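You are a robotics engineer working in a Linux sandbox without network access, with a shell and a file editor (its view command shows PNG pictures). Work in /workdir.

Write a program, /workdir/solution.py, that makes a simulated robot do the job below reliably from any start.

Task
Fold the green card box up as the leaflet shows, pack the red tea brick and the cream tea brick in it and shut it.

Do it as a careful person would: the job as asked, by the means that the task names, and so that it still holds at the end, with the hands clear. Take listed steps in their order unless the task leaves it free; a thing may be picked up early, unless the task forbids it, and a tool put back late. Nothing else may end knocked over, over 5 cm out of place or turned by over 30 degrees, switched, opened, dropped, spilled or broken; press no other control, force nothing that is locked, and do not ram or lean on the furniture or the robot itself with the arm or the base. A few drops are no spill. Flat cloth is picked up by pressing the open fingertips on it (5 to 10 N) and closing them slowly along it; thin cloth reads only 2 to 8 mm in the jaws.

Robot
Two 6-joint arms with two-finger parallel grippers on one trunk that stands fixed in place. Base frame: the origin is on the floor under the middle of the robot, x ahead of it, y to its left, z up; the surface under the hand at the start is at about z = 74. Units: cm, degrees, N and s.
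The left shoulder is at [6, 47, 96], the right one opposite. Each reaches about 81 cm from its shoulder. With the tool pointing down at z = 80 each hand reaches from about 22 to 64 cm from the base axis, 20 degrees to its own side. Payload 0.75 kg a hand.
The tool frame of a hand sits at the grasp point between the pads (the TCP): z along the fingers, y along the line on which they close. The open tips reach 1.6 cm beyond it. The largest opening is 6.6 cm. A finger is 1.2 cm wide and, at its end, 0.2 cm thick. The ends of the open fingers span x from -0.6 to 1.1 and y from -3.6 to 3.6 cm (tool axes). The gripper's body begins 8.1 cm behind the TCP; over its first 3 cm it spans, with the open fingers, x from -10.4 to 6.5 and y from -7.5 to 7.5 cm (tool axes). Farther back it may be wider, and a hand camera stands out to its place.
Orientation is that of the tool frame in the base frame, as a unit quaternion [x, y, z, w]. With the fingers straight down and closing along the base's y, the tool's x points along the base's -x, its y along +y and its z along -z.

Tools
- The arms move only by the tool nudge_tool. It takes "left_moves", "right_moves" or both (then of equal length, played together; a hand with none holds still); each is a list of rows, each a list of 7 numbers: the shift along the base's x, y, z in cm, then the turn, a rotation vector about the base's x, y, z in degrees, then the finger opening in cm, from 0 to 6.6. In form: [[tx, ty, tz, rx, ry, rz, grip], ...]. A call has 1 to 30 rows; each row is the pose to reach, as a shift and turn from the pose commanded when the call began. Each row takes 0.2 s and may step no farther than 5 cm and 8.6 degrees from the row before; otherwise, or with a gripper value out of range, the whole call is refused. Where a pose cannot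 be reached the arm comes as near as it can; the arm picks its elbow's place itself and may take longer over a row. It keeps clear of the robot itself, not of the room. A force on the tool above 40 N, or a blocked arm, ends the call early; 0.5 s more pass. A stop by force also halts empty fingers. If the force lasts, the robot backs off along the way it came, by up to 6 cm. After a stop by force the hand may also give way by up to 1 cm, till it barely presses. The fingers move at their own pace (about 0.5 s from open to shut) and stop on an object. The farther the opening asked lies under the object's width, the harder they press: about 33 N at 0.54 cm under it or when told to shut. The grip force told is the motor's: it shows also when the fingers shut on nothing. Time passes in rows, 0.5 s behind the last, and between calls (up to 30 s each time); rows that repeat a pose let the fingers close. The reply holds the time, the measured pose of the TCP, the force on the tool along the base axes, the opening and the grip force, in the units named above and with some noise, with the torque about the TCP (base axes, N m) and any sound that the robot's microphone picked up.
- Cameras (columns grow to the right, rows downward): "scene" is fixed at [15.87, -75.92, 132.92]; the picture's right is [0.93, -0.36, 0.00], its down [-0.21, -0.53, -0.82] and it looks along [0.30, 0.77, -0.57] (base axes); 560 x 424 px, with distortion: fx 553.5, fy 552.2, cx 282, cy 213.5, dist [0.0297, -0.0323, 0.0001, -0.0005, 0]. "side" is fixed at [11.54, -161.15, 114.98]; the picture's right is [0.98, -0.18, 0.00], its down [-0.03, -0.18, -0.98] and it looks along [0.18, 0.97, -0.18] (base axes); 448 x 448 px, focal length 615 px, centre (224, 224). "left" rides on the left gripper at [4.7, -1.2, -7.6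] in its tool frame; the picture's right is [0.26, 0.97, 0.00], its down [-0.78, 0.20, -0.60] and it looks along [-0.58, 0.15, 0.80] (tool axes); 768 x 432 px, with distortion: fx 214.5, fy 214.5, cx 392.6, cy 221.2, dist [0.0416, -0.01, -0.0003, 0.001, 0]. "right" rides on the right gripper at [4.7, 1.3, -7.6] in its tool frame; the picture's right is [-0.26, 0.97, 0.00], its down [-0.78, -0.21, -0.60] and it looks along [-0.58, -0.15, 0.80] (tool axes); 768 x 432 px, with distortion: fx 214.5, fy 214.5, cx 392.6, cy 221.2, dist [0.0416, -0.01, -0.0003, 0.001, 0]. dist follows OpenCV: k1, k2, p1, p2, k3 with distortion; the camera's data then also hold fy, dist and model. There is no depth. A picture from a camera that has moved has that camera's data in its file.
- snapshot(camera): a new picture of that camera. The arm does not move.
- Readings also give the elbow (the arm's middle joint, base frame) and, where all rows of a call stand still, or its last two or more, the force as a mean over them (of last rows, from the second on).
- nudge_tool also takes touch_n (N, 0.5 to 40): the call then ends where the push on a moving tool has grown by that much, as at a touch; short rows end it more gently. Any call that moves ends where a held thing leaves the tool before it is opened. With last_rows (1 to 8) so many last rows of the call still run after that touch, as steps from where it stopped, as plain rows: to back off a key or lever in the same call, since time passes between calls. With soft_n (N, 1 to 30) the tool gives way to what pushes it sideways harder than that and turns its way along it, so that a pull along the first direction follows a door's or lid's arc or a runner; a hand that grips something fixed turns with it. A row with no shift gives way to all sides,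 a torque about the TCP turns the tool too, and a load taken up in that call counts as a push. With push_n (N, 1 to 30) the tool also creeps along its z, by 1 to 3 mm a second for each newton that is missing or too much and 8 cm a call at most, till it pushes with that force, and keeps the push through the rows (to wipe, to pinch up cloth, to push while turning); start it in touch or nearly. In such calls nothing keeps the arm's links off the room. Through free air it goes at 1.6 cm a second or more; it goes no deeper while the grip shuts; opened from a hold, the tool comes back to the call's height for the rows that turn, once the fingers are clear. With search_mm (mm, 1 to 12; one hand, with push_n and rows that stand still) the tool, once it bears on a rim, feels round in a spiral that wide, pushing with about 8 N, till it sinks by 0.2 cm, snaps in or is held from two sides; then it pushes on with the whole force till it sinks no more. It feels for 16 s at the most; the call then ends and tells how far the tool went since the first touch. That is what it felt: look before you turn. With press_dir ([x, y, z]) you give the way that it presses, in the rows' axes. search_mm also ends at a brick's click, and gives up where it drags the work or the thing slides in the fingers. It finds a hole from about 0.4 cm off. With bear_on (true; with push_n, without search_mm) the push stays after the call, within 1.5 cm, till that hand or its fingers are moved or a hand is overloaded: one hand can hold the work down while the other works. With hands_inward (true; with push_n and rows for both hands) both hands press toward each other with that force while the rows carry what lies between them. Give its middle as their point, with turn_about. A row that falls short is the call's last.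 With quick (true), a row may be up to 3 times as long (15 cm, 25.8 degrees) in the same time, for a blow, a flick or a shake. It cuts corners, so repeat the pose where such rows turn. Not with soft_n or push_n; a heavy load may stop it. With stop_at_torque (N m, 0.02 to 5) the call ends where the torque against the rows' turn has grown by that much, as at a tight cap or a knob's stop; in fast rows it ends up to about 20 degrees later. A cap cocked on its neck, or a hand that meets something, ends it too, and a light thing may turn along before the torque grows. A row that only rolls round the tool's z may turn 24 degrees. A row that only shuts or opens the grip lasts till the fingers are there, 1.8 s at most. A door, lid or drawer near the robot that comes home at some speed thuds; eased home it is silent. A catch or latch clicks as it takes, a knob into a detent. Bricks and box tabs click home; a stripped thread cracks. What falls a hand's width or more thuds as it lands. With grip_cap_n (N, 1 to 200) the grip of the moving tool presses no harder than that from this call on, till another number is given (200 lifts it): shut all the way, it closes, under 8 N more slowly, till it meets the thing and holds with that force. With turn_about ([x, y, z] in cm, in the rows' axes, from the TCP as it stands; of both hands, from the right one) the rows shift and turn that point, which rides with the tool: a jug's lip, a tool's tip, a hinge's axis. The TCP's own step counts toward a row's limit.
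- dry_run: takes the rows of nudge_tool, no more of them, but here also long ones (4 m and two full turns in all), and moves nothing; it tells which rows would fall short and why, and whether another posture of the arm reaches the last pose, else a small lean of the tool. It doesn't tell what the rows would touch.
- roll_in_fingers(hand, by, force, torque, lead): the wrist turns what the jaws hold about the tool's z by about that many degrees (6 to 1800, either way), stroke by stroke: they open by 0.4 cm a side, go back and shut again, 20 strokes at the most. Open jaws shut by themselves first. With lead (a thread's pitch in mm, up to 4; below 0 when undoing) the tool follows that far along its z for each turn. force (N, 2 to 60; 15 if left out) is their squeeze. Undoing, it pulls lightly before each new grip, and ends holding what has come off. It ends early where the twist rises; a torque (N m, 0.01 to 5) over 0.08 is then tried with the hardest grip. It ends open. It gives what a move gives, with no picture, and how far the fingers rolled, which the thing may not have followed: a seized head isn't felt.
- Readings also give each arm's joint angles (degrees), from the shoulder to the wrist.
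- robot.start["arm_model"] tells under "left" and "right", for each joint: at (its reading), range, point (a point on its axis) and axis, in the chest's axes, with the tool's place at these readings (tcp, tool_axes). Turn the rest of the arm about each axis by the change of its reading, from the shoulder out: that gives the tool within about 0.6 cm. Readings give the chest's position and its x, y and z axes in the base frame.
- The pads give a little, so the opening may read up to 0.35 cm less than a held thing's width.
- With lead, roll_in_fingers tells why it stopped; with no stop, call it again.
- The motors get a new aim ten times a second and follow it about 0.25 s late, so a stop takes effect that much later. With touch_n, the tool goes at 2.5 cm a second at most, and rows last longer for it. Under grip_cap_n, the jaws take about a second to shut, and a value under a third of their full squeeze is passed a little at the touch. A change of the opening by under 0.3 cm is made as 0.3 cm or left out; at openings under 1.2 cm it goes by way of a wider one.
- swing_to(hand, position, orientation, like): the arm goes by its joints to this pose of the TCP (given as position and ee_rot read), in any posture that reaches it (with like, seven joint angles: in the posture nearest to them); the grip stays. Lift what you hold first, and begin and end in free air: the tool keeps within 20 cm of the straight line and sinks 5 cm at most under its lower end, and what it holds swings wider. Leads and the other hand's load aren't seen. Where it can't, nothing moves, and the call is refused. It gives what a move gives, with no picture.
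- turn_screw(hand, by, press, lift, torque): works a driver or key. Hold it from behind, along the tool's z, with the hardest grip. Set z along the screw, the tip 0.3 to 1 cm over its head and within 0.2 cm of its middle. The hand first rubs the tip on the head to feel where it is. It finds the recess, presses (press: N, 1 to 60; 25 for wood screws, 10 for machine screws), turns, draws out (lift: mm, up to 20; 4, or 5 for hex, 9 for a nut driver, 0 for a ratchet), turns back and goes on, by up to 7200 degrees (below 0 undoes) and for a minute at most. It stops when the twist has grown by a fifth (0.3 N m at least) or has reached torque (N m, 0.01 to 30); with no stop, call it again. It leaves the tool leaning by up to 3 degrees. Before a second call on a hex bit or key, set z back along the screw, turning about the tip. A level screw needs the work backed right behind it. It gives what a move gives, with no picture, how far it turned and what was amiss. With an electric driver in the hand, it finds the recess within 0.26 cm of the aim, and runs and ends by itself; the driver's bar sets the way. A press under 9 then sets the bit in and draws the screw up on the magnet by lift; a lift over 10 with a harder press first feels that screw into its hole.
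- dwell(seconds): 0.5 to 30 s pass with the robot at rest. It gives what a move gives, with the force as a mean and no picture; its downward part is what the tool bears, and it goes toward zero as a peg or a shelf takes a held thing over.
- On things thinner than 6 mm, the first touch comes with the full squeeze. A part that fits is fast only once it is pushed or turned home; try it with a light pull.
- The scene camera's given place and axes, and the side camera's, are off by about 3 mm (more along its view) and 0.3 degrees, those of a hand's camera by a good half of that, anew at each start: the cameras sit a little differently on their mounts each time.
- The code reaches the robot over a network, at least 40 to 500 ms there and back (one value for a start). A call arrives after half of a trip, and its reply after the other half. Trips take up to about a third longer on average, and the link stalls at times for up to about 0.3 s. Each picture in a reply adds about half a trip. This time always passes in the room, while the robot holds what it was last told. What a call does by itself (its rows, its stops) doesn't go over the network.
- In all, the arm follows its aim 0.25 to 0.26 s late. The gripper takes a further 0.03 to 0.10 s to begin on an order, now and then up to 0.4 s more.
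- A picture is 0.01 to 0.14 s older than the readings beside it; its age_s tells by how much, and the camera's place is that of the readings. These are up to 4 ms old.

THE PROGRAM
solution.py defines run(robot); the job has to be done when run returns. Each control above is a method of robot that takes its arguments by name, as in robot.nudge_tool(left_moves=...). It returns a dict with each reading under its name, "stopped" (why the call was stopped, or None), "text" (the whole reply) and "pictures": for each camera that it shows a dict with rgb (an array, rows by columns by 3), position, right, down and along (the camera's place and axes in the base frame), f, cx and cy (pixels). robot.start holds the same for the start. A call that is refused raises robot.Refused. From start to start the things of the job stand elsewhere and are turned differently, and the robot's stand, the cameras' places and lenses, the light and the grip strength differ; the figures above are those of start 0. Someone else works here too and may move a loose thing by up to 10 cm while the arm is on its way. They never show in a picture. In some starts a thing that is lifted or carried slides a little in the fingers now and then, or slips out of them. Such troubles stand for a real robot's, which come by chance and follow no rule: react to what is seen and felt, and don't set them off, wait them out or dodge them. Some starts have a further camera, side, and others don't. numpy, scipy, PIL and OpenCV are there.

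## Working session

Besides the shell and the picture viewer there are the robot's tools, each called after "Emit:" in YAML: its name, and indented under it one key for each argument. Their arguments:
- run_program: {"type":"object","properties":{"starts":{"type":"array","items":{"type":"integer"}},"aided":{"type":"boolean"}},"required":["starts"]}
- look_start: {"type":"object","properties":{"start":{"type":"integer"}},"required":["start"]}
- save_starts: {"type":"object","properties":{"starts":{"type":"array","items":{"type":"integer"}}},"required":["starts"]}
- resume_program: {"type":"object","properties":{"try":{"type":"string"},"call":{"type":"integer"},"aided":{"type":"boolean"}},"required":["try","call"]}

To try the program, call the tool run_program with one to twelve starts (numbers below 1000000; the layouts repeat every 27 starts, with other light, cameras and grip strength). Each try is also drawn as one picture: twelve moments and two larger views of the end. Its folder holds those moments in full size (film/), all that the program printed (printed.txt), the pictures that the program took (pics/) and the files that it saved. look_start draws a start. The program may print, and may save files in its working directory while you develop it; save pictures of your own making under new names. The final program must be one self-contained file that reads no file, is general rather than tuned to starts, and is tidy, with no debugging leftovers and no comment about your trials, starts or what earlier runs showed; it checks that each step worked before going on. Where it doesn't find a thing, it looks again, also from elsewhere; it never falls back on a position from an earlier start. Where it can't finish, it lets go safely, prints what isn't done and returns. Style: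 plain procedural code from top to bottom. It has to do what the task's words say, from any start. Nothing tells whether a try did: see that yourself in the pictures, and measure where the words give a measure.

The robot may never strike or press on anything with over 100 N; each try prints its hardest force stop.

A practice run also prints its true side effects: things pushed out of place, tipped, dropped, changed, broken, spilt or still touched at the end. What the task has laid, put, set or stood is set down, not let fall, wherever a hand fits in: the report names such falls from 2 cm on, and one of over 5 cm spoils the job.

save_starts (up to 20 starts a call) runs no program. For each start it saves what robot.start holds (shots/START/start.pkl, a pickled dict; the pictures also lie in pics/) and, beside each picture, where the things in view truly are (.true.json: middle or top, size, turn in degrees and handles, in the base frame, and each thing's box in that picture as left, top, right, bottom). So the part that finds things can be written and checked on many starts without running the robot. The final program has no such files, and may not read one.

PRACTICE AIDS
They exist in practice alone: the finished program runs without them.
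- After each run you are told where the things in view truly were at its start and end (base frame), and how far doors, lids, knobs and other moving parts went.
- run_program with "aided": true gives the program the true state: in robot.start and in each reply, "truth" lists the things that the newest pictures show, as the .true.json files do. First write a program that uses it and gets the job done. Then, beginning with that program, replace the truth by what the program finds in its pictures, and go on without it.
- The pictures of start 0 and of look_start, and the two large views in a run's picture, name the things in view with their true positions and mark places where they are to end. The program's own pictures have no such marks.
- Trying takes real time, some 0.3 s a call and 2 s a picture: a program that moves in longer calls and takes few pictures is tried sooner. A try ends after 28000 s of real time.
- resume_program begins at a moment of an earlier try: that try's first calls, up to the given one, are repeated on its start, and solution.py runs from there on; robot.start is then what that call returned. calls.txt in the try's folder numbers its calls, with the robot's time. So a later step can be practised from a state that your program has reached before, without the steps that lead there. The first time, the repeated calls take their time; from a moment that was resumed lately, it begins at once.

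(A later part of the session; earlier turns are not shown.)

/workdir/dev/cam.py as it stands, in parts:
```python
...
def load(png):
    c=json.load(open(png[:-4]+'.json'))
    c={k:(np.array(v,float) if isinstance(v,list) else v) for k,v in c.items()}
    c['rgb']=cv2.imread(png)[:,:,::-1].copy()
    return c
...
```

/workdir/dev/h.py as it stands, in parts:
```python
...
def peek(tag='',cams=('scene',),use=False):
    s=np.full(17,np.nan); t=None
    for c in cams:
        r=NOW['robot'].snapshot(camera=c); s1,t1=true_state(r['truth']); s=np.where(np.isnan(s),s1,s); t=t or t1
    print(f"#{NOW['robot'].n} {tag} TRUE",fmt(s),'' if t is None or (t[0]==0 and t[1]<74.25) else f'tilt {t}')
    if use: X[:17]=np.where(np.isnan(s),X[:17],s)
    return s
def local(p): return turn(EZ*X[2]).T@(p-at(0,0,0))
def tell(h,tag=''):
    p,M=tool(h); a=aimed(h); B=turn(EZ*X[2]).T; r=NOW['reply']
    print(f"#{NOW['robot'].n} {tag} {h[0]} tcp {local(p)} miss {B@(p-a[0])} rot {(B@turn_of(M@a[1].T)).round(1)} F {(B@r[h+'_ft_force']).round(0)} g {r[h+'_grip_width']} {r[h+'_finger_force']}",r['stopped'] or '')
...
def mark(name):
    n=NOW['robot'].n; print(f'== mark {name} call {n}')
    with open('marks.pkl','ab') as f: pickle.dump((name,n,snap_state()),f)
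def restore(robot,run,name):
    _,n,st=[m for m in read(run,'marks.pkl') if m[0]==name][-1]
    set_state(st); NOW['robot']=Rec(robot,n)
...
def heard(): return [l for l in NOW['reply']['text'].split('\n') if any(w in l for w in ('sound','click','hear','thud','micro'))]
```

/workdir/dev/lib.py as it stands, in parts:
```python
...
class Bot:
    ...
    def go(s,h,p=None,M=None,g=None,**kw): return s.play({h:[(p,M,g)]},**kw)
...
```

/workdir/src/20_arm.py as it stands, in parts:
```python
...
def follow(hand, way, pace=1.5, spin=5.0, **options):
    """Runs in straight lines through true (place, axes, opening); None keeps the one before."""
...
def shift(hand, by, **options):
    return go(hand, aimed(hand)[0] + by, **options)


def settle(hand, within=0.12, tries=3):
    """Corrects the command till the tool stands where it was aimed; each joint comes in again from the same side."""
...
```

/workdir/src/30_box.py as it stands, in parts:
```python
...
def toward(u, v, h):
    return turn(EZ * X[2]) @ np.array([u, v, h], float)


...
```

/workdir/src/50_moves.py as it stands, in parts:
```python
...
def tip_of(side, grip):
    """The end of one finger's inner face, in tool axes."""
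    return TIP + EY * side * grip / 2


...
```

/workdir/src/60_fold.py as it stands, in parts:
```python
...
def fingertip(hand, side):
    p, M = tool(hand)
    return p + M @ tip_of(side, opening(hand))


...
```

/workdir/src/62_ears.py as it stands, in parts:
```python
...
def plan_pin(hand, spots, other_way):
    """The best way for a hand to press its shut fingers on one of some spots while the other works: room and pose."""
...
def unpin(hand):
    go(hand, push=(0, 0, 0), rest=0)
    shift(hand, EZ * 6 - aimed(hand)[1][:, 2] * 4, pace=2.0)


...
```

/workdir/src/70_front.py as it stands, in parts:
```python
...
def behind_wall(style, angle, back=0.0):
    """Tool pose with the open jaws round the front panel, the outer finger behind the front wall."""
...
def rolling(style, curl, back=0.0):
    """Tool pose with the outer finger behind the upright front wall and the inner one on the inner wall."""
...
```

```bash
cd /workdir && cat src/62_ears.py src/65_carry.py src/70_front.py solution.py dev/h.py
```

```text
# ---------------------------------------------------------------- holding the card down, folding the ears

PIN_SPOTS = {'right': [(13.5, 0), (14, -5.5), (14, 5.5), (9, -4), (2, -1)],
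             'left': [(-2, 0), (-9, 0), (-14, 0), (-14, 5), (-20, 0)]}


def plan_pin(hand, spots, other_way):
    """The best way for a hand to press its shut fingers on one of some spots while the other works: room and pose."""
    best, card = (-np.inf, None), raised_card()
    for k, (u, v) in enumerate(spots):
        for tilt in range(0, 43, 6):
            for roll in (0, 155, -155, 90, -90):
                M = leaning(own_way(hand, at(u, v, 0)), tilt, roll)
                p = at(u, v, CARD + 0.5 * np.sin(tilt * RAD) * abs(np.cos(roll * RAD))) - M @ TIP
                most = min(1.5, margin(hand, [(p, M), (p - M[:, 2] * 6, M)]) / 2 - 1) - 0.1 * k - 0.005 * tilt
                if most > best[0]:
                    spare = min(most, room(hand, [(p, M)], other_way),
                                3 * gap_to_body((p, M), card, np.vstack([BODY, SHUT_FINGERS])) - 1)
                    best = (spare, (p, M, 0.0)) if spare > best[0] else best
    return best


def pin(hand, pose, force):
    p, M, grip = pose
    rise(hand, TABLE + 10)
    swing(hand, p - M[:, 2] * 3 + EZ * 6, M, grip)
    ARM[hand]['spot'] = TIP
    follow(hand, [(p - M[:, 2] * 3 + EZ * 2, M, grip), (p + EZ * 0.5, M, grip)], pace=2.0, rest=0)
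    go(hand, p, push=-EZ * force)


def unpin(hand):
    go(hand, push=(0, 0, 0), rest=0)
    shift(hand, EZ * 6 - aimed(hand)[1][:, 2] * 4, pace=2.0)


def pinching(name, spot, along, flip, grip, angles, back=0.0):
    """Tool pose with the fingers on either face of a panel; spot and along are given on the flat blank."""
    place, own = on_panel(name, spot, angles)
    M = axes(own @ [*along, 0], flip * own[:, 2])
    return place - M @ (TIP + EZ * back), M, grip


def on_ear(name, style, angle, grip, back=0.0):
    (u, v), (flip, lean) = PANELS[name][1], style
    along = ray(lean)[::-1] * np.sign([u, -v])
    return pinching(name, (u + 3.0 * np.sign(u), 10.0 * np.sign(v)), along, flip, grip, {name: angle}, back)


def plan_ear(name):
    """Which hand folds an ear, how, and where the other one holds the card down; first comes the room it has."""
    plans = []
    for hand in HANDS:
        for style in [(flip, lean) for lean in (0, 8, -8, 16, -16) for flip in (1, -1)]:
            way = [on_ear(name, style, angle, 0) for angle in range(0, 151, 30)] + [on_ear(name, style, 0, 0, 5)]
            plans.append((min(room(hand, way), 2) - 0.02 * abs(style[1]), hand, style, way))
    plans = sorted(plans, key=lambda plan: -plan[0])[:3]
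    for k, (spare, hand, style, way) in enumerate(plans):
        pin_spare, pose = plan_pin(other(hand), PIN_SPOTS[other(hand)], way) if spare > 0 else (spare, None)
        plans[k] = min(spare, pin_spare), hand, style, pose
    return max(plans, key=lambda plan: plan[0])


def fold_ear(hand, name, style, goal):
    """Pinches an ear from above and rolls it round its crease."""
    rest = X[ANGLE[name]]
    rise(hand, TABLE + 9)
    swing(hand, *on_ear(name, style, rest, 2.4, 5))
    go(hand, *on_ear(name, style, rest, 2.4, 2.2))
    settle(hand, 0.2)
    go(hand, *on_ear(name, style, rest, 2.4))
    go(hand, grip=0)
    caught=opening(hand)
    follow(hand, [on_ear(name, style, angle, 0) for angle in np.linspace(rest, goal, 20)[1:]], spin=8, rest=4)
    note(hand, f'ear {name} got {caught}->{opening(hand)} want {goal}', name); tell(hand)
    back = 0.59 * goal - 3
    follow(hand, [on_ear(name, style, angle, 0) for angle in np.linspace(goal, back, 9)[1:]], spin=8, rest=0)
    go(hand, grip=2.4)
    go(hand, *on_ear(name, style, back, 2.4, 5), pace=2.0)
# ---------------------------------------------------------------- moving the box

def with_box_at(pose, function, *arguments):
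    """What a function would give if the box stood at another pose."""
    own = X[:3].copy()
    X[:3] = pose
    result = function(*arguments)
    X[:3] = own
    return result


def slide(hand, name, goal):
    """Takes the box by a raised side and slides it to another pose."""
    angle, start = X[ANGLE[name]], X[:3].copy()
    count = int(max(np.linalg.norm(goal[:2] - start[:2]) / 1.5, abs(goal[2] - start[2]) / 5)) + 2
    poses = np.linspace(start, goal, count)
    style = best_style(hand, lambda style: [with_box_at(pose, astride, name, style, angle, 1.8, 0) for pose in poses])[1]
    rise(hand, TABLE + 8)
    swing(hand, *astride(name, style, angle, 7, 3))
    settle(hand, 0.3)
    go(hand, *astride(name, style, angle, 1.8, 3))
    go(hand, grip=0)
    follow(hand, [with_box_at(pose, astride, name, style, angle, 1.8, 0) for pose in poses[1:]])
    X[:3] = goal
    go(hand, grip=3)
    go(hand, *astride(name, style, angle, 7, 3), pace=2.0)
# ---------------------------------------------------------------- the double front wall

WALL = ('front', 'top', 'inner')


def on_edge(style, angle, back=0.0):
    """Tool pose with the outer fingertip against the front panel's edge, the panel raised as a whole to an angle."""
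    M = across(toward(1, 0, 0), -15, style)
    cos, sin = ray(angle) * (8.83 + back)
    return at(6.92 + cos, 0, sin + corner(style)) - M @ tip_of(style[0], 5), M, 5.0


def on_inner_wall(style, angles, grip, back=0.0):
    """Tool pose with the fingers on either face of the inner wall."""
    place = on_panel('inner', (13.7 + corner(style), 0), dict(zip(WALL, angles)))[0]
    M = across(toward(1, 0, 0), max(sum(angles), 36) - 90, style)
    return place - M @ TIP - across(toward(1, 0, 0), sum(angles) - 90, (1, 0))[:, 2] * back, M, grip


def behind_wall(style, angle, back=0.0):
    """Tool pose with the open jaws round the front panel, the outer finger behind the front wall."""
    M = across(toward(1, 0, 0), -30, style)
    cos, sin = ray(max(angle, 55))
    apex = on_panel('front', (11.4, 0), dict(front=angle))[0]
    tip = apex + toward(sin, 0, -cos) * CARD / 2 - toward(cos, 0, sin) * 1.5 + toward(back, 0, 0)
    tip += toward(cos, 0, sin) / sin * max(TABLE + 0.25 - tip[2], 0)
    return tip + EZ * corner(style) - M @ tip_of(style[0], 6.6), M, 6.6


def rolling(style, curl, back=0.0):
    """Tool pose with the outer finger behind the upright front wall and the inner one on the inner wall."""
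    inner = np.interp(curl, (0, 150, 180), (max(X[ANGLE['inner']], 60) + 8, max(X[ANGLE['inner']], 65) + 12, 90))
    place, own = on_panel('inner', (14.7, 0), dict(front=90, top=curl - inner, inner=inner))
    tip = place - own[:, 2] * CARD / 2 + EZ * back
    lean = np.interp(curl, (75, 130), (30, 0))
    grip = (at(7.06, 0, 0) - tip) @ toward(1, 0, 0) / np.cos(lean * RAD)
    M = across(toward(1, 0, 0), -lean, style)
    return tip + EZ * corner(style) - M @ tip_of(-style[0], grip), M, grip
import sys; sys.path.insert(0,'/workdir/dev')
from h import *
def run(robot):
    restore(robot,38,'hemmed'); h='right'; style=(-1,32)
    last=X[ANGLE['front']]
    p,M,g=behind_wall(style,last,1.0)
    go(h,p-M[:,2]*8,M,g); go(h,p+EZ*0.3); settle(h,0.2)
    ARM[h]['spot']=tip_of(style[0],6.6)
    go(h,*behind_wall(style,last),push=toward(-3,0,0))
    for a in (30,60,88):
        c,s=ray(a); follow(h,[behind_wall(style,b) for b in np.linspace(last,a,4)[1:]],push=toward(-5*s-2*c,0,3*c),pace=0.8); last=a
        tell(h,f'{a}'); print('   ',local(fingertip(h,style[0])),end=' '); peek('',(h,))
    mark('up')
    if peek('',(h,))[ANGLE['front']]<60: return
    last=X[ANGLE['inner']]+5
    ARM[h]['spot']=TIP
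    go(h,*rolling(style,last,0.8),pace=0.8); tell(h,'over'); peek('',(h,))
    for a,F in ((90,(-1,-6)),(115,(0,-7)),(140,(0,-6)),(160,(0,-3)),(180,(0,0))):
        follow(h,[rolling(style,b) for b in np.linspace(last,a,4)[1:]],push=toward(F[0],0,F[1]),pace=0.8); last=a
        tell(h,f'{a}'); print('   ',local(fingertip(h,-style[0])),heard(),end=' '); peek('',(h,))
    mark('rolled')
    go(h,grip=0,push=(0,0,0),rest=3); tell(h,'squeeze'); print(heard()); peek('',(h,))
    go(h,grip=4);  peek('open',(h,'left','scene'),use=True); mark('front')
"""dev harness: loads src/*.py into one namespace"""
import sys,glob,pickle,time; sys.path.insert(0,'/workdir/dev')
for _f in sorted(glob.glob('/workdir/src/*.py')): exec(compile(open(_f).read(),_f,'exec'))
from rec import Rec,read,unpack,pack
import lib
np.set_printoptions(precision=2,suppress=True,linewidth=200)
TN={'front':'front wall','top':'wall top','inner':'inner wall','back':'back wall','lid':'lid','flap':'lid flap'}
for m,w in (('+','right'),('-','left')): TN.update({'side'+m:w+' side','front ear'+m:w+' front ear','back ear'+m:w+' back ear','wing'+m:w+' lid wing'})
SHORT={n:n.replace('front ear','fe').replace('back ear','be').replace('side','s').replace('wing','w') for n in NAMES}
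def true_state(truth,x=None):
    """box state from truth (nan where not listed)"""
    th=lib.tstate(truth); s=np.full(17,np.nan)
    for n,t in TN.items():
        if t in th: s[ANGLE[n]]=th[t]['now']
    P=[(PANELS[n][1],th[TN[n]]['pivot']) for n in ('front','back','side+','side-') if TN[n] in th]
    if '' in th: P.append(((0,0),th['']['centre']))
    if len(P)>=2:
        a=np.array([complex(*p[0]) for p in P]); b=np.array([complex(*p[1][:2]) for p in P])
        r=((b-b.mean())*(a-a.mean()).conj()).sum(); r/=abs(r); c=b.mean()-r*a.mean(); s[:3]=c.real,c.imag,np.degrees(np.angle(r))
    return s,(th['']['tilt'],th['']['centre'][2]) if '' in th else None
def fmt(s): return f"({s[0]:.2f},{s[1]:.2f},{s[2]:.1f}) "+' '.join(f"{SHORT[n]}={s[ANGLE[n]]:.0f}" for n in NAMES[1:] if abs(s[ANGLE[n]])>=1.5)
def peek(tag='',cams=('scene',),use=False):
    s=np.full(17,np.nan); t=None
    for c in cams:
        r=NOW['robot'].snapshot(camera=c); s1,t1=true_state(r['truth']); s=np.where(np.isnan(s),s1,s); t=t or t1
    print(f"#{NOW['robot'].n} {tag} TRUE",fmt(s),'' if t is None or (t[0]==0 and t[1]<74.25) else f'tilt {t}')
    if use: X[:17]=np.where(np.isnan(s),X[:17],s)
    return s
def local(p): return turn(EZ*X[2]).T@(p-at(0,0,0))
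def tell(h,tag=''):
    p,M=tool(h); a=aimed(h); B=turn(EZ*X[2]).T; r=NOW['reply']
    print(f"#{NOW['robot'].n} {tag} {h[0]} tcp {local(p)} miss {B@(p-a[0])} rot {(B@turn_of(M@a[1].T)).round(1)} F {(B@r[h+'_ft_force']).round(0)} g {r[h+'_grip_width']} {r[h+'_finger_force']}",r['stopped'] or '')
def draw(view,state,sc=1):
    im=cv2.resize(np.ascontiguousarray(view['rgb'][:,:,::-1]),None,fx=sc,fy=sc,interpolation=cv2.INTER_CUBIC); m=cv2.resize(view['hidden'],None,fx=sc,fy=sc)
    im[(m>0)&(cv2.erode(m,np.ones((3,3),'u1'))==0)]=(255,128,0)
    for p in (edges_in_view(view,state)[1]+0.5)*sc-0.5: cv2.circle(im,(int(p[0]*16),int(p[1]*16)),16,(0,0,255),-1,cv2.LINE_AA,4)
    return im
import copy
def snap_state(): return copy.deepcopy((X,COV,ARM,{k:(pack(v) if k=='reply' else v) for k,v in NOW.items() if k not in ('robot','view','views')}))
def set_state(st):
    X[:],COV[:]=st[:2]
    for h in HANDS: ARM[h].clear(); ARM[h].update({'unsure':np.eye(6)*0.2,**copy.deepcopy(st[2][h])})
    NOW.update(copy.deepcopy(st[3]))
def mark(name):
    n=NOW['robot'].n; print(f'== mark {name} call {n}')
    with open('marks.pkl','ab') as f: pickle.dump((name,n,snap_state()),f)
def restore(robot,run,name):
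    _,n,st=[m for m in read(run,'marks.pkl') if m[0]==name][-1]
    set_state(st); NOW['robot']=Rec(robot,n)
_send=send
def send(*a,**k):
    r=_send(*a,**k)
    if not r: print(f"#{NOW['robot'].n} !! ended early:",NOW['reply']['stopped'],[v for k,v in NOW['reply'].items() if 'out of reach' in k])
    with open('marks.pkl','ab') as f: pickle.dump((NOW['robot'].n,NOW['robot'].n,snap_state()),f)
    return r
def ang(name,cam='left'):
    r=NOW['robot'].snapshot(camera=cam); s=true_state(r['truth'])[0]; X[:17]=np.where(np.isnan(s),X[:17],s); return s[ANGLE[name]]
def look(hand):
    peek('look',(hand,),use=True)
def note(hand,text,name=None):
    if name:
        r=NOW['robot'].snapshot(camera=hand); t=true_state(r['truth'])[0]; text+=" is "+"/".join(f"{t[ANGLE[n]]:.0f}" for n in (('front','top','inner') if name=='inner' else (name,)))
    print(f"#{NOW['robot'].n}",text)
def calibrate():
    s=true_state(NOW['robot'].start['truth'])[0]
    X[:17]=np.nan_to_num(s); COV[:17,:17]=np.diag(np.r_[.03,.03,.1,[.05]*14]**2)
    for h,o in (('right','left'),('left','right')):
        park(o)
        for u,d,skew,roll,tilt in ((0,20,0,0,0),(4,19,-25,80,20),(-4,19,25,-80,20)):
            update(look_at(h,at(u,0,0),d,skew,roll,tilt))

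def heard(): return [l for l in NOW['reply']['text'].split('\n') if any(w in l for w in ('sound','click','hear','thud','micro'))]
```

```bash
cd /workdir && cat src/40_see.py dev/rec.py dev/show.py; ls start0/pics; ls runs | tail -8; python3 -c "
import json
d=json.load(open('shots/20/pics/000_scene.true.json'))
print(json.dumps(d)[:3500])"
```

```text
# ---------------------------------------------------------------- seeing

def take(name):
    picture = NOW['robot'].snapshot(camera=name)['pictures'][name]
    return make_view(name, picture)


def make_view(name, picture):
    """A picture with its camera's data and with the arms' readings."""
    left, _, right = np.linalg.svd(np.column_stack([picture['right'], picture['down'], picture['along']]))
    smooth = cv2.GaussianBlur(picture['rgb'].astype('f4'), (0, 0), 0.7)
    green = (smooth[..., 1] - 0.5 * (smooth[..., 0] + smooth[..., 2])) / (smooth[..., 1] + 12)
    view = dict(name=name, rgb=picture['rgb'], green=green, place=np.array(picture['position'], float), axes=left @ right,
                focal=np.array([picture['f'], picture.get('fy', picture['f'])]), middle=np.array([picture['cx'], picture['cy']]),
                dist=picture.get('dist', np.zeros(5)), joints={hand: read_joints(hand) for hand in HANDS})
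    view['hidden'] = robot_mask(view)
    return view


def camera_pose(view, state):
    """The camera's true place and axes, and how it moves with each unknown (turn in rad, shift at the origin)."""
    name, place, M = view['name'], view['place'], view['axes']
    moves = np.zeros((6, len(state)))
    if name in HANDS:
        p0, M0 = chain(name, view['joints'][name])[:2]
        p1, M1, axis, point = chain(name, view['joints'][name] + state[OFFSET[name]])
        place, M = p1 + M1 @ M0.T @ (place - p0), M1 @ M0.T @ M
        moves[:, OFFSET[name]] = np.vstack([axis.T, np.cross(point, axis).T]) * RAD
    mount = state[MOUNT[name]]
    moves[:, MOUNT[name]] = np.block([[np.zeros((3, 3)), M * RAD], [M, np.cross(place, M.T).T * RAD]])
    if len(state) > len(X):
        moves[:, len(X):] = moves[:, MOUNT[name]]
        mount = mount + state[len(X):]
    return place + M @ mount[:3], M @ turn(mount[3:]), moves


def project(view, camera, points):
    d = (points - camera[0]) @ camera[1]
    x, y = d[..., 0] / np.maximum(d[..., 2], 1e-3), d[..., 1] / np.maximum(d[..., 2], 1e-3)
    k1, k2, p1, p2, k3 = view['dist']
    r2 = np.minimum(x * x + y * y, 4.6)
    bulge = 1 + k1 * r2 + k2 * r2 ** 2 + k3 * r2 ** 3
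    return view['middle'] + view['focal'] * np.stack([x * bulge + 2 * p1 * x * y + p2 * (r2 + 2 * x * x),
                                                      y * bulge + p1 * (r2 + 2 * y * y) + 2 * p2 * x * y], -1)


def block(xs, ys, zs):
    return [(x, y, z) for x in xs for y in ys for z in zs]


def hand_hulls(grip):
    """Corners of convex pieces that hold the fingers and the gripper's body, in tool axes."""
    hulls = []
    for side in (1, -1):
        cuts = [block(xs, side * (grip / 2 + np.array(ys)), [z]) for z, xs, ys in (
            (1.5, (-0.15, 1.05), (-0.08, 0.15)), (-4.0, (-1.3, 2.3), (0.15, 2.2)),
            (-5.2, (-1.5, 3.05), (0.15, 2.6)), (-8.3, (-1.6, 3.05), (0.2, 2.7)))]
        hulls += [cuts[0] + cuts[1], cuts[1] + cuts[2] + cuts[3]]
    hulls += [block((-3.0, 3.0), (-7.5, 7.5), (-8.1, -11.0)), block((-3.0, 3.0), (-4.0, 4.0), (-11.0, -20.0)),
              block((-10.4, -3.0), (-2.5, 2.5), (-8.6, -14.5)), block((3.0, 6.5), (-2.8, 2.8), (-7.4, -12.0))]
    return [np.array(hull) for hull in hulls]


def robot_mask(view):
    """Where the robot's own parts may be in the picture."""
    camera, hulls = camera_pose(view, X), []
    for hand in HANDS:
        p, M, _, point = chain(hand, view['joints'][hand] + X[OFFSET[hand]])
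        pieces = [p + hull @ M.T for hull in hand_hulls(opening(hand))]
        cube = np.array(block(*[(-3.0, 3.0)] * 3))
        links = [np.vstack([a + cube, b + cube]) for a, b in (point[1:3], point[2:4])]
        hulls += pieces[:4] if hand == view['name'] else pieces + links
    mask = np.zeros(view['green'].shape, 'u1')
    for hull in hulls:
        i, j = np.triu_indices(len(hull), 1)
        f = np.linspace(0, 1, 7)[:, None, None]
        points = (hull[i] * (1 - f) + hull[j] * f).reshape(-1, 3)
        points = points[(points - camera[0]) @ camera[1][:, 2] > 0.3]
        if len(points) > 2:
            cv2.fillConvexPoly(mask, cv2.convexHull(np.clip(project(view, camera, points), -3000, 3000).astype('i4')), 1)
    return cv2.dilate(mask, np.ones((9, 9), 'u1'))


def edges_in_view(view, state):
    """The cut edges that the camera sees: their panel, pixel, outward normal and its change with each unknown."""
    camera = camera_pose(view, state)
    turns, shifts = panel_frames(state)
    eye = np.einsum('kji,kj->ki', turns, camera[0] - shifts)
    face = np.sign(eye[:, 2]) * CARD / 2
    own = turns[EDGE_PANEL]
    points = np.einsum('nij,nj->ni', own, np.column_stack([EDGE_POINT, face[EDGE_PANEL]])) + shifts[EDGE_PANEL]
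    out = np.einsum('nij,nj->ni', own[:, :, :2], EDGE_OUT)
    pixels = project(view, camera, points)
    slope = (project(view, camera, points[:, None] + 0.01 * np.eye(3)) - pixels[:, None]) / 0.01
    normal = np.einsum('ni,nij->nj', np.cross(own[:, :, 2], out), slope)[:, ::-1] * [-1, 1]
    normal /= np.linalg.norm(normal, axis=1, keepdims=True) + 1e-9
    width = np.einsum('ni,nij,nj->n', out, slope, normal)
    normal *= np.sign(width)[:, None]
    seen = ((points - camera[0]) @ camera[1][:, 2] > 1.5) & (np.abs(width) > 0.9)
    seen &= (pixels > 3).all(1) & (pixels < np.array(view['green'].shape[::-1]) - 4).all(1)
    seen[seen] = view['hidden'][pixels[seen, 1].astype(int), pixels[seen, 0].astype(int)] == 0
    for k, name in enumerate(NAMES):
        local = (points - shifts[k]) @ turns[k]
        near, far = eye[k, 2] - face[k], local[:, 2] - face[k]
        behind = np.flatnonzero(seen & (EDGE_PANEL != k) & (far * near < -0.02 * abs(near)))
        if len(behind):
            crossing = eye[k, :2] + (local[behind, :2] - eye[k, :2]) * (near / (near - far[behind]))[:, None]
            seen[behind[inside(PANELS[name][3], crossing)]] = False
    moves = -camera[2]
    moves[3:5, :2] = np.eye(2)
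    moves[:, 2] = np.r_[EZ, np.cross(shifts[0], EZ)] * RAD
    for k, name in enumerate(NAMES[1:], 1):
        axis = turns[k] @ [*PANELS[name][2], 0]
        moves[:, 2 + k] = np.r_[axis, np.cross(shifts[k] + turns[k] @ [*PANELS[name][1], 0], axis)] * RAD
    pull = np.einsum('nij,nj->ni', slope[seen], normal[seen])
    change = np.hstack([np.cross(points[seen], pull), pull]) @ moves
    change[:, 3:17] *= MOVED_BY[EDGE_PANEL[seen]]
    return EDGE_PANEL[seen], pixels[seen], normal[seen], change


def find_edges(view, pixels, normal, reach):
    """How far along each normal the green ends, and whether it does so within reach."""
    step = 0.5 if reach.max() < 12 else 1.0
    k = round(1.5 / step)
    along = np.arange(-reach.max() - 2.5, reach.max() + 2.6, step)
    line = (pixels[:, None] + along[None, :, None] * normal[:, None]).astype('f4')
    green = cv2.remap(view['green'], line[..., 0], line[..., 1], cv2.INTER_LINEAR, borderMode=cv2.BORDER_REPLICATE)
    hidden = cv2.remap(view['hidden'], line[..., 0], line[..., 1], cv2.INTER_NEAREST, borderValue=1) > 0
    fall, along = green[:, :-2 * k] - green[:, 2 * k:], along[k:-k]
    fall[hidden[:, :-2 * k] | hidden[:, 2 * k:]] = 0
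    peak = (fall >= np.roll(fall, 1, 1)) & (fall > np.roll(fall, -1, 1)) & (fall > 0.05) & (green[:, :-2 * k] > 0.075)
    score = np.where(peak & (np.abs(along) <= reach[:, None]), np.minimum(fall, 0.125), 0)
    score *= np.exp(-0.7 * (along / reach[:, None]) ** 2)
    best, rows = np.clip(score.argmax(1), 1, len(along) - 2), np.arange(len(pixels))
    a, b, c = fall[rows, best - 1], fall[rows, best], fall[rows, best + 1]
    return along[best] + step * np.clip(0.5 * (a - c) / np.minimum(a - 2 * b + c, -1e-6), -0.5, 0.5), score[rows, best] > 0


def fit(view, guess):
    """Fits the model's edges to one picture. Gives the state, its covariance, and the edges met and seen."""
    prior = np.r_[X, np.zeros(6)]
    cov = np.diag(np.r_[np.zeros(len(X)), [0.03] * 3, [0.08] * 3] ** 2)
    cov[:len(X), :len(X)] = COV
    weight = np.linalg.inv(cov)
    state, info = np.r_[guess, np.zeros(6)], weight
    for share in (1, 0.7, 0.5, 0.3, 0.15, 0.07, 0, 0):
        panel, pixels, normal, change = edges_in_view(view, state)
        if len(panel) < 10:
            return X, COV, np.zeros(len(NAMES)), np.ones(len(NAMES))
        reach = np.clip(2.2 * share * np.sqrt(((change @ cov) * change).sum(1)), 3, 50)
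        offset, found = find_edges(view, pixels, normal, reach)
        step, spread = np.zeros(len(state)), np.maximum(reach / 4, 0.6)
        for _ in range(4):
            trust = found / (1 + ((offset - change @ step) / spread) ** 2) ** 2 / (2 * spread) ** 2
            info = change.T @ (trust[:, None] * change) + weight
            step = np.linalg.solve(info, change.T @ (trust * offset) - weight @ (state - prior))
        state = state + step
    met = found & (np.abs(offset - change @ step) < 1.2)
    return (state[:len(X)], np.linalg.inv(info)[:len(X), :len(X)],
            np.bincount(panel[met], minlength=len(NAMES)), np.bincount(panel, minlength=len(NAMES)))


def update(view, tries=6):
    """Improves what is known by a picture, if the model fits it."""
    chance, spread, best = np.random.default_rng(0), np.linalg.cholesky(COV), None
    for k in range(tries):
        result = fit(view, X + (spread @ chance.normal(size=len(X)) if k else 0))
        if best is None or result[2].sum() > best[2].sum():
            best = result
        if best[2].sum() > 0.75 * best[3].sum():
            break
    good = best[2].sum() > max(0.45 * best[3].sum(), 15)
    if good:
        X[:], COV[:] = best[0], (best[1] + best[1].T) / 2
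    NOW['fit'] = best[2], best[3]
    return good


def doubt(index, by):
    """Allows for a change in part of the state."""
    index = np.arange(len(X))[index]
    COV[index, index] += np.square(by)


import pickle,glob,os,json,sys,io,cv2,numpy as np,time
def pack(r):
    r=dict(r)
    if r.get('pictures'): r['pictures']={k:dict(v,rgb=cv2.imencode('.png',v['rgb'],[cv2.IMWRITE_PNG_COMPRESSION,1])[1]) for k,v in r['pictures'].items()}
    return r
def unpack(r):
    r=dict(r)
    if r.get('pictures'): r['pictures']={k:dict(v,rgb=cv2.imdecode(v['rgb'],1)) for k,v in r['pictures'].items()}
    return r
def folder(n):
    n=str(n).split('_'); return sorted(glob.glob(f'/workdir/runs/{int(n[0]):03d}_start'+(n[1] if n[1:] else '*')))[0]
def read(n,name='calls.pkl'):
    out=[]
    with open(folder(n)+'/'+name,'rb') as f:
        while True:
            try: out.append(pickle.load(f))
            except EOFError: return out
class Rec:
    """records every reply; numbering goes on from n"""
    def __init__(s,robot,n=0):
        s.rb=robot; s.Refused=robot.Refused; s.n=n; s.f=open('calls.pkl','wb'); s.start=robot.start
        for k in range(n): s.keep(('old',{},{}))
        s.keep(('start',{},pack(s.start)))
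    def keep(s,x): pickle.dump(x,s.f); s.f.flush()
    def __getattr__(s,name):
        def call(**kw):
            r=getattr(s.rb,name)(**kw); s.n+=1; s.keep((name,kw,pack(r))); return r
        return call
import sys; sys.path.insert(0,'/workdir/dev')
from rec import *
# show.py RUN cams idx... [-s scale] [-c cols] [-r x0,y0,x1,y1] [-f firstcall]
a=sys.argv[1:]
def opt(k,d):
    if k in a:
        i=a.index(k); v=a[i+1]; del a[i:i+2]; return v
    return d
sc=float(opt('-s',1)); cols=int(opt('-c',2)); crop=opt('-r',None); out=opt('-o','/workdir/v.png'); first=int(opt('-f',0)); last=int(opt('-l',99999))
L=[(n,x) for n,x in enumerate(read(a[0])) if x[0]=='snapshot' and x[1]['camera'] in a[1].split(',') and first<=n<=last]
if a[2:]: L=[(n,x) for n,x in L if str(n) in a[2:]]
ims=[]
for n,x in L:
    cam=x[1]['camera']; im=unpack(x[2])['pictures'][cam]['rgb'][:,:,::-1]
    if cam in('left','right'): im=im[::-1,::-1]
    if crop: x0,y0,x1,y1=map(int,crop.split(',')); im=im[y0:y1,x0:x1]
    im=cv2.resize(im,None,fx=sc,fy=sc,interpolation=cv2.INTER_CUBIC if sc>1 else cv2.INTER_AREA)
    cv2.putText(im,f'#{n}',(4,16),0,0.55,(0,255,255),2); ims.append(im)
H=max(i.shape[0] for i in ims); Wd=max(i.shape[1] for i in ims)
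ims=[cv2.copyMakeBorder(i,0,H-i.shape[0],0,Wd-i.shape[1],0) for i in ims]
while len(ims)%cols: ims.append(ims[0]*0)
cv2.imwrite(out,np.vstack([np.hstack(ims[i:i+cols]) for i in range(0,len(ims),cols)]))
print([n for n,x in L])
000_left.json
000_left.png
000_right.json
000_right.png
000_scene.json
000_scene.png
000_side.json
000_side.png
034_start20
035_start20
036_start20
037_start20
038_start20
039_start20
040_start20
041_start20
{"time_s": 0.0, "things": [{"name": "green card box", "centre": [40.9, 8.6, 74.1], "size": [15.3, 13.8, 0.3], "yaw": 14.0, "tilt": 0, "foot_top_z": [74.0, 74.3], "box": [241, 225, 315, 285]}, {"name": "tea brick", "centre": [40.4, -22.4, 74.8], "size": [9.0, 4.4, 1.7], "yaw": -54.0, "tilt": 0, "foot_top_z": [74.0, 75.7], "box": [315, 151, 335, 179]}, {"name": "green card box inside", "top": [40.9, 8.8, 74.3], "size": [12.6, 10.1], "yaw": 14.0}, {"name": "tea brick", "centre": [54.5, -25.3, 74.8], "size": [9.0, 4.4, 1.7], "yaw": -113.0, "tilt": 0, "foot_top_z": [74.0, 75.7], "box": [268, 131, 300, 156]}, {"name": "green card box inner wall", "centre": [44.2, -4.7, 74.1], "handles": [[44.5, -5.9, 74.1]], "moves": "turns", "axis": [-0.97, -0.24, 0.0], "pivot": [43.7, -2.7, 74.1], "now": 0.0, "shut_open": [90.0, 0.0], "box": [260, 198, 316, 218]}, {"name": "green card box left side", "centre": [31.5, 6.4, 74.1], "moves": "turns", "axis": [-0.24, 0.97, 0.0], "pivot": [33.5, 6.8, 74.1], "now": 0.0, "shut_open": [90.0, 0.0], "box": [306, 235, 330, 287]}, {"name": "green card box left front ear", "centre": [33.7, -2.5, 74.1], "handles": [[35.0, -4.2, 74.1]], "moves": "turns", "axis": [-0.97, -0.24, 0.0], "pivot": [33.0, 0.0, 74.1], "now": -0.0, "shut_open": [90.0, 0.0], "box": [315, 218, 331, 238]}, {"name": "green card box wall top", "centre": [43.6,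 -2.4, 74.1], "moves": "turns", "axis": [-0.97, -0.24, 0.0], "pivot": [43.5, -2.1, 74.1], "now": -0.0, "shut_open": [90.0, 0.0], "box": [259, 210, 315, 221]}, {"name": "green card box left back ear", "centre": [29.4, 15.0, 74.1], "handles": [[29.8, 16.9, 74.1]], "moves": "turns", "axis": [0.97, 0.24, 0.0], "pivot": [29.9, 12.7, 74.1], "now": 0.0, "shut_open": [90.0, 0.0], "box": [305, 283, 323, 305]}, {"name": "green card box front wall", "centre": [43.1, -0.1, 74.1], "moves": "turns", "axis": [-0.97, -0.24, 0.0], "pivot": [42.6, 1.9, 74.1], "now": -0.0, "shut_open": [90.0, 0.0], "box": [254, 212, 317, 235]}, {"name": "green card box back wall", "centre": [38.8, 17.4, 74.1], "moves": "turns", "axis": [0.97, 0.24, 0.0], "pivot": [39.3, 15.4, 74.1], "now": -0.0, "shut_open": [90.0, 0.0], "box": [237, 274, 306, 302]}, {"name": "green card box left lid wing", "centre": [28.3, 23.8, 74.1], "handles": [[27.1, 24.4, 74.1]], "moves": "turns", "axis": [-0.24, 0.97, 0.0], "pivot": [29.8, 23.9, 74.1], "now": 0.0, "shut_open": [90.0, 0.0], "box": [293, 304, 313, 356]}, {"name": "green card box right front ear", "centre": [52.5, 2.1, 74.1], "handles": [[52.6, 0.1, 74.1]], "moves": "turns", "axis": [-0.97, -0.24, 0.0], "pivot": [52.0, 4.6, 74.1], "now": -0.0, "shut_open": [90.0, 0.0], "box": [240, 208, 258, 226]}, {"name": "green card box lid", "centre": [36.8, 25.6, 74.1], "moves": "turns", "axis": [0.97, 0.24, 0.0], "pivot": [38.3, 19.3, 74.1], "now": 0.0, "shut_open": [90.0, 0.0], "box": [224, 290, 302, 359]}, {"name": "green card box right side", "centre": [50.4, 10.9, 74.1], "moves": "turns", "axis": [0.24, -0.97, 0.0], "pivot": [48.4, 10.4, 74.1], "now": 0.0, "shut_open": [90.0, 0.0], "box": [225, 223, 254, 273]}, {"name": "green card box right back ear", "centre": [48.3, 19.6,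 74.1], "handles": [[47.5, 21.2, 74.1]], "moves": "turns", "axis": [0.97, 0.24, 0.0], "pivot": [48.9, 17.3, 74.1], "now": 0.0, "shut_open": [90.0, 0.0], "box": [223, 270, 240, 291]}]}
```

View /workdir/start0/pics/000_scene.png

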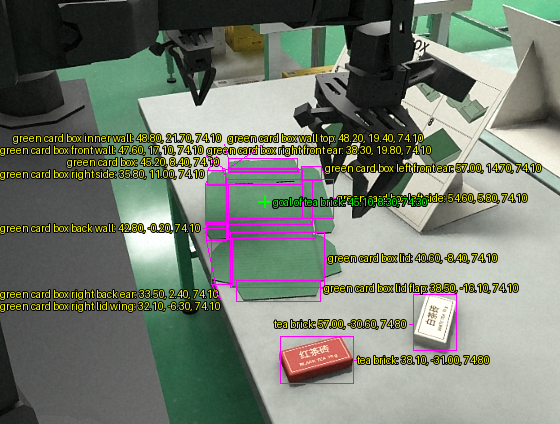

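```bash
cd /workdir && cat runs/038_start20/printed.txt | tail -30; cat runs/041_start20/printed.txt | tail -20; ls runs/038_start20 runs/038_start20/film; cat dev/t9.py
```

```text
#273 ride r tcp [ 8.21 -0.59  9.07] miss [-0.31  0.03 -0.18] rot [-0.1 -0.1  0.3] F [ 3. -3. -1.] g 5.03 0.7 
#274  TRUE (42.06,11.11,-54.1) front=55 top=8 inner=7 back=3 fe+=75 be+=78 fe-=80 be-=78 tilt (3, 74.6)
#276 look TRUE (42.06,11.11,-54.1) front=25 fe+=72 be+=78 fe-=79 be-=78 
== mark raised call 276
-1.09317887051435 (-1, 32) -0.4531788705143498
#279 pinch r tcp [14.67 -0.78  3.95] miss [ 0.08 -0.16 -0.25] rot [-0.6 -0.3  0.1] F [ 2. -4.  3.] g 0.2 32.9 
#280  TRUE (42.10,11.11,-53.8) front=16 top=9 inner=11 fe+=72 be+=78 fe-=79 be-=78 
#281 twist r tcp [13.81 -0.94  3.55] miss [ 0.27 -0.31 -1.35] rot [-1.5  0.  -0.6] F [-1.  8.  3.] g 0.2 33.1 
#282  TRUE (42.06,11.11,-54.1) top=12 inner=45 fe+=72 be+=78 fe-=79 be-=78 
#283 twist r tcp [11.96 -0.97  3.94] miss [ 0.28 -0.34 -0.9 ] rot [-1.5 -0.3 -0.9] F [ 2. -8. 13.] g 0.2 32.6 
#284  TRUE (42.06,11.04,-54.4) top=3 inner=86 fe+=72 be+=78 fe-=79 be-=78 
#285 twist r tcp [10.07 -0.78  3.72] miss [ 0.35 -0.15  0.06] rot [-0.1  0.8 -1.6] F [  3. -11.  21.] g 0.2 32.9 
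#286  TRUE (42.16,11.11,-54.1) front=3 top=6 inner=109 fe+=72 be+=78 fe-=85 be-=78 
#290 look TRUE (42.16,11.11,-54.1) front=9 inner=61 fe+=72 be+=78 fe-=79 be-=78 
== mark hemmed call 290
#295 30 r tcp [ 7.76 -0.4   4.7 ] miss [-0.26  0.23  0.28] rot [ 0.8  0.1 -0.2] F [ 2.  1. -2.] g 6.59 0.8 
    [9.78 0.27 1.62] #296  TRUE (42.16,11.14,-53.9) front=30 inner=61 back=3 lid=2 fe+=72 be+=78 fe-=79 be-=78 tilt (4, 74.8)
#297 60 r tcp [ 5.53 -0.79  6.28] miss [-0.97 -0.17  0.28] rot [0.5 0.5 0.5] F [ 4. -1. -3.] g 6.59 1.5 
    [ 7.52 -0.12  3.18] #298  TRUE (42.07,11.28,-54.1) front=33 inner=61 back=7 lid=6 fe+=72 be+=78 s-=81 fe-=79 be-=78 tilt (13, 76.1)
#299 88 r tcp [ 4.68 -0.67  6.59] miss [-0.45 -0.05  0.13] rot [ 0.3  0.7 -0.3] F [ 5. -8.  3.] g 6.59 1.2 
    [ 6.67 -0.04  3.48] #300  TRUE (42.02,11.31,-53.9) front=38 top=2 inner=64 back=8 lid=6 fe+=72 be+=78 s-=81 fe-=79 be-=78 tilt (14, 76.3)
== mark up call 300
#301  TRUE (42.02,11.31,-53.9) front=38 top=2 inner=64 back=8 lid=6 fe+=72 be+=78 s-=81 fe-=79 be-=78 tilt (14, 76.3)
runs/038_start20:
calls.pkl
calls.txt
film
film.png
marks.pkl
pics
printed.txt
solution.py

runs/038_start20/film:
00_479s.png
01_479s.png
02_479s.png
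03_505s.png
04_505s.png
05_505s.png
06_505s.png
07_505s.png
08_505s.png
09_513s.png
10_513s.png
11_513s.png
import sys; sys.path.insert(0,'/workdir/dev')
from h import *
st=[m for m in read(38,'marks.pkl') if m[0]=='hemmed'][-1][2]; set_state(st); style=(-1,32)
way=[behind_wall(style,a) for a in (9,50,88)]+[rolling(style,c) for c in (70,100,130,180)]
tw=[on_inner_wall(style,(0,10,110),0)]
for spots in ([(0,0)],[(0,4)],[(-1.5,0)],[(-1.5,4)],[(-3,0)],[(-3,4)]):
  for w in (way,way[:4],way+tw):
    t=time.time(); sp,pose=plan_pin('left',spots,w); print(spots,round(sp,1),(turn(EZ*X[2]).T@pose[1][:,[0,2]]).T.round(1).tolist(),round(time.time()-t,2),end=' | ')
  print()
```

```bash
cd /workdir && cat > solution.py <<'EOF'
import sys; sys.path.insert(0,'/workdir/dev')
from h import *
def run(robot):
    restore(robot,38,'hemmed'); h='right'; style=(-1,32)
    way=[behind_wall(style,a) for a in (9,50,88)]+[rolling(style,c) for c in (70,)]
    unpin('left')
    sp,pose=plan_pin('left',[(-1.5,4),(-3,4)],way); print(sp)
    pin('left',pose,18); tell('left','pin')
    last=X[ANGLE['front']]
    p,M,g=behind_wall(style,last,1.0)
    go(h,p-M[:,2]*8,M,g); go(h,p+EZ*0.3); settle(h,0.2)
    ARM[h]['spot']=tip_of(style[0],6.6)
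    go(h,*behind_wall(style,last),push=toward(-3,0,0))
    for a in (30,60,88):
        c,s=ray(a); follow(h,[behind_wall(style,b) for b in np.linspace(last,a,4)[1:]],push=toward(-5*s-2*c,0,3*c),pace=0.8); last=a
        tell(h,f'{a}'); print('   ',local(fingertip(h,style[0])),end=' '); peek('',(h,))
    mark('up')
    if peek('',(h,'scene'))[ANGLE['front']]<60: return
    last=X[ANGLE['inner']]+5
    ARM[h]['spot']=TIP
    go(h,*rolling(style,last,0.8),pace=0.8); tell(h,'over'); peek('',(h,))
    for a,F in ((90,(-1,-6)),(115,(0,-7)),(140,(0,-6)),(160,(0,-3)),(180,(0,0))):
        follow(h,[rolling(style,b) for b in np.linspace(last,a,4)[1:]],push=toward(F[0],0,F[1]),pace=0.8); last=a
        tell(h,f'{a}'); print('   ',local(fingertip(h,-style[0])),heard(),end=' '); peek('',(h,))
        if a==90: unpin('left'); shift('left',toward(-8,0,3))
    mark('rolled')
    go(h,grip=0,push=(0,0,0),rest=3); tell(h,'squeeze'); print(heard()); peek('',(h,))
    go(h,grip=4);  peek('open',(h,'left','scene'),use=True); mark('front')
EOF
```

```text
(no output)
```

Emit:
resume_program:
  try: "runs/038_start20"
  call: 290
  aided: true

```text
start 20: the program ran to its end; ended at 566 s after 39 calls; force stops 0; side effects: none; picture: runs/042_start20/film.png
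truly, at the start (base frame, cm): green card box middle [40.9, 8.6, 74.1], turned 14.0 degrees; tea brick middle [40.4, -22.4, 74.8], turned -54.0 degrees; green card box inside top [40.9, 8.8, 74.3], turned 14.0 degrees; tea brick middle [54.5, -25.3, 74.8], turned -113.0 degrees; green card box inner wall middle [44.2, -4.7, 74.1], turned to 0.0 degrees (shut 90.0, open 0.0); green card box left side middle [31.5, 6.4, 74.1], turned to 0.0 degrees (shut 90.0, open 0.0); green card box left front ear middle [33.7, -2.5, 74.1], turned to -0.0 degrees (shut 90.0, open 0.0); green card box wall top middle [43.6, -2.4, 74.1], turned to -0.0 degrees (shut 90.0, open 0.0); green card box left back ear middle [29.4, 15.0, 74.1], turned to 0.0 degrees (shut 90.0, open 0.0); green card box front wall middle [43.1, -0.1, 74.1], turned to -0.0 degrees (shut 90.0, open 0.0); green card box back wall middle [38.8, 17.4, 74.1], turned to -0.0 degrees (shut 90.0, open 0.0); green card box left lid wing middle [28.3, 23.8, 74.1], turned to 0.0 degrees (shut 90.0, open 0.0); green card box right front ear middle [52.5, 2.1, 74.1], turned to -0.0 degrees (shut 90.0, open 0.0); green card box lid middle [36.8, 25.6, 74.1], turned to 0.0 degrees (shut 90.0, open 0.0); green card box right side middle [50.4, 10.9, 74.1], turned to 0.0 degrees (shut 90.0, open 0.0); green card box right back ear middle [48.3, 19.6, 74.1], turned to 0.0 degrees (shut 90.0, open 0.0)
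truly, at the end (base frame, cm): green card box middle [41.1, 13.0, 74.2], turned 37.0 degrees; tea brick middle [40.4, -22.4, 74.8], turned -54.0 degrees; green card box inside top [41.0, 13.1, 74.3], turned 37.0 degrees; tea brick middle [54.5, -25.3, 74.8], turned -113.0 degrees; green card box inner wall middle [46.7, 5.4, 79.6], turned to 61.2 degrees (shut 90.0, open 0.0); green card box wall top middle [47.0, 5.0, 77.5], turned to 1.1 degrees (shut 90.0, open 0.0); green card box front wall middle [46.1, 6.3, 75.7], turned to 47.9 degrees (shut 90.0, open 0.0); green card box left front ear middle [40.8, 3.9, 76.7], turned to 78.9 degrees (shut 90.0, open 0.0); green card box right front ear middle [50.1, 10.6, 76.7], turned to 74.8 degrees (shut 90.0, open 0.0); green card box left side middle [34.6, 8.1, 76.2], turned to 76.8 degrees (shut 90.0, open 0.0); green card box right side middle [47.7, 17.8, 76.2], turned to 76.3 degrees (shut 90.0, open 0.0); green card box right back ear middle [41.7, 22.2, 76.7], turned to 77.5 degrees (shut 90.0, open 0.0); green card box back wall middle [35.8, 20.2, 74.2], turned to -0.0 degrees (shut 90.0, open 0.0); green card box left back ear middle [32.2, 15.1, 76.7], turned to 78.3 degrees (shut 90.0, open 0.0); green card box lid middle [30.8, 27.0, 74.2], turned to 0.0 degrees (shut 90.0, open 0.0); green card box right lid wing middle [37.6, 32.4, 74.2], turned to 0.1 degrees (shut 90.0, open 0.0)
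truly, parts that move: green card box inner wall turns from 90 (shut) to 0 (open) degrees: 0 at the start, 0 to 96.2 on the way, 61.2 at the end; green card box left side turns from 90 (shut) to 0 (open) degrees: 0 at the start, 0 to 81.5 on the way, 76.8 at the end; green card box left front ear turns from 90 (shut) to 0 (open) degrees: -0 at the start, -0 to 90.7 on the way, 78.9 at the end; green card box wall top turns from 90 (shut) to 0 (open) degrees: -0 at the start, -8.6 to 5 on the way, 1.1 at the end; green card box left back ear turns from 90 (shut) to 0 (open) degrees: 0 at the start, 0 to 78.4 on the way, 78.3 at the end; green card box front wall turns from 90 (shut) to 0 (open) degrees: -0 at the start, -0 to 90.7 on the way, 47.9 at the end; green card box back wall turns from 90 (shut) to 0 (open) degrees: -0 at the start, -0.1 to 0.2 on the way, -0 at the end; green card box left lid wing turns from 90 (shut) to 0 (open) degrees: 0 at the start, 0 to 0.1 on the way, 0.1 at the end
. -0. 22.] g 0.0 25.4 
#301 30 r tcp [ 8.07 -0.44  4.93] miss [0.04 0.19 0.51] rot [ 0.3  0.3 -0.5] F [ 3.  0. -2.] g 6.59 1.2 
    [10.08  0.19  1.84] #302  TRUE (42.20,11.10,-53.9) front=39 inner=61 s+=72 fe+=72 be+=78 s-=82 fe-=79 be-=78 
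#303 60 r tcp [ 6.5  -0.58  6.06] miss [0.   0.05 0.06] rot [ 0.3 -0.  -0.6] F [ 5.  1. -2.] g 6.59 1.3 
    [8.53 0.04 2.98] #304  TRUE (42.18,11.10,-54.1) front=64 inner=61 s+=72 fe+=79 be+=78 s-=79 fe-=83 be-=78 
#305 88 r tcp [ 5.06 -0.65  6.51] miss [-0.07 -0.02  0.05] rot [-0.   0.  -0.1] F [ 7. -6.  2.] g 6.59 1.2 
    [ 7.09 -0.03  3.43] #306  TRUE (42.18,11.10,-54.1) front=91 inner=60 s+=72 fe+=92 be+=78 s-=78 fe-=90 be-=78 
== mark up call 306
#308  TRUE (42.18,11.10,-54.1) front=91 inner=60 s+=72 fe+=92 be+=78 s-=78 fe-=90 be-=78 
#309 over r tcp [ 6.42 -0.84  6.69] miss [-0.1  -0.22 -1.28] rot [-0.8 -0.5 -0.2] F [ 1. 13. -9.] g 4.02 29.2 
#310  TRUE (41.98,11.16,-55.2) front=83 top=-9 inner=75 s+=72 fe+=87 be+=78 s-=77 fe-=88 be-=78 
#311 90 r tcp [ 6.28 -0.78  6.38] miss [ 0.27 -0.16  0.21] rot [-0.4 -0.  -0.1] F [  7. -14.  14.] g 3.98 27.0 
    [ 3.82 -0.16  5.57] [] #312  TRUE (41.98,11.20,-55.2) front=82 top=-8 inner=85 s+=72 fe+=86 be+=78 s-=77 fe-=87 be-=78 
#316 115 r tcp [ 4.95 -0.61  5.89] miss [-0.67  0.01  0.61] rot [ 0.7  1.  -0.6] F [ 2. -6. 12.] g 3.94 32.4 
    [2.75 0.05 4.57] [] #317  TRUE (41.26,12.58,-54.9) front=74 top=4 inner=94 s+=72 fe+=97 be+=78 s-=77 fe-=85 be-=78 
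#318 140 r tcp [ 4.29 -0.59  5.76] miss [-1.38  0.04  1.51] rot [1.5 1.5 0.3] F [-3. -2. 15.] g 3.94 32.3 
    [2.27 0.07 4.17] [] #319  TRUE (41.24,12.50,-54.2) front=81 top=3 inner=95 s+=74 fe+=109 be+=78 s-=77 fe-=87 be-=78 
#320 160 r tcp [ 4.3  -0.38  5.72] miss [-1.78  0.25  2.19] rot [2.3 1.  0.7] F [-0. -5. 15.] g 3.94 32.4 
    [2.29 0.29 4.12] [] #321  TRUE (41.40,12.60,-53.9) front=81 top=3 inner=96 s+=75 fe+=109 be+=78 s-=77 fe-=87 be-=78 
#322 180 r tcp [ 4.44 -0.26  5.68] miss [-2.15  0.37  2.52] rot [2.8 1.2 1.3] F [-5.  4.  7.] g 3.94 31.8 
    [2.42 0.4  4.09] [] #323  TRUE (41.50,12.58,-53.2) front=80 top=4 inner=96 s+=76 fe+=108 be+=78 s-=77 fe-=86 be-=78 
== mark rolled call 323
#324 squeeze r tcp [ 4.49 -0.26  5.66] miss [-2.09  0.36  2.5 ] rot [2.8 1.1 1.2] F [-5.  5.  5.] g 3.94 32.6 
[]
#325  TRUE (41.50,12.58,-53.2) front=79 top=5 inner=96 s+=76 fe+=107 be+=78 s-=77 fe-=86 be-=78 
#329 open TRUE (41.14,12.96,-53.4) front=48 inner=61 s+=76 fe+=75 be+=78 s-=77 fe-=79 be-=78 
== mark front call 329
```

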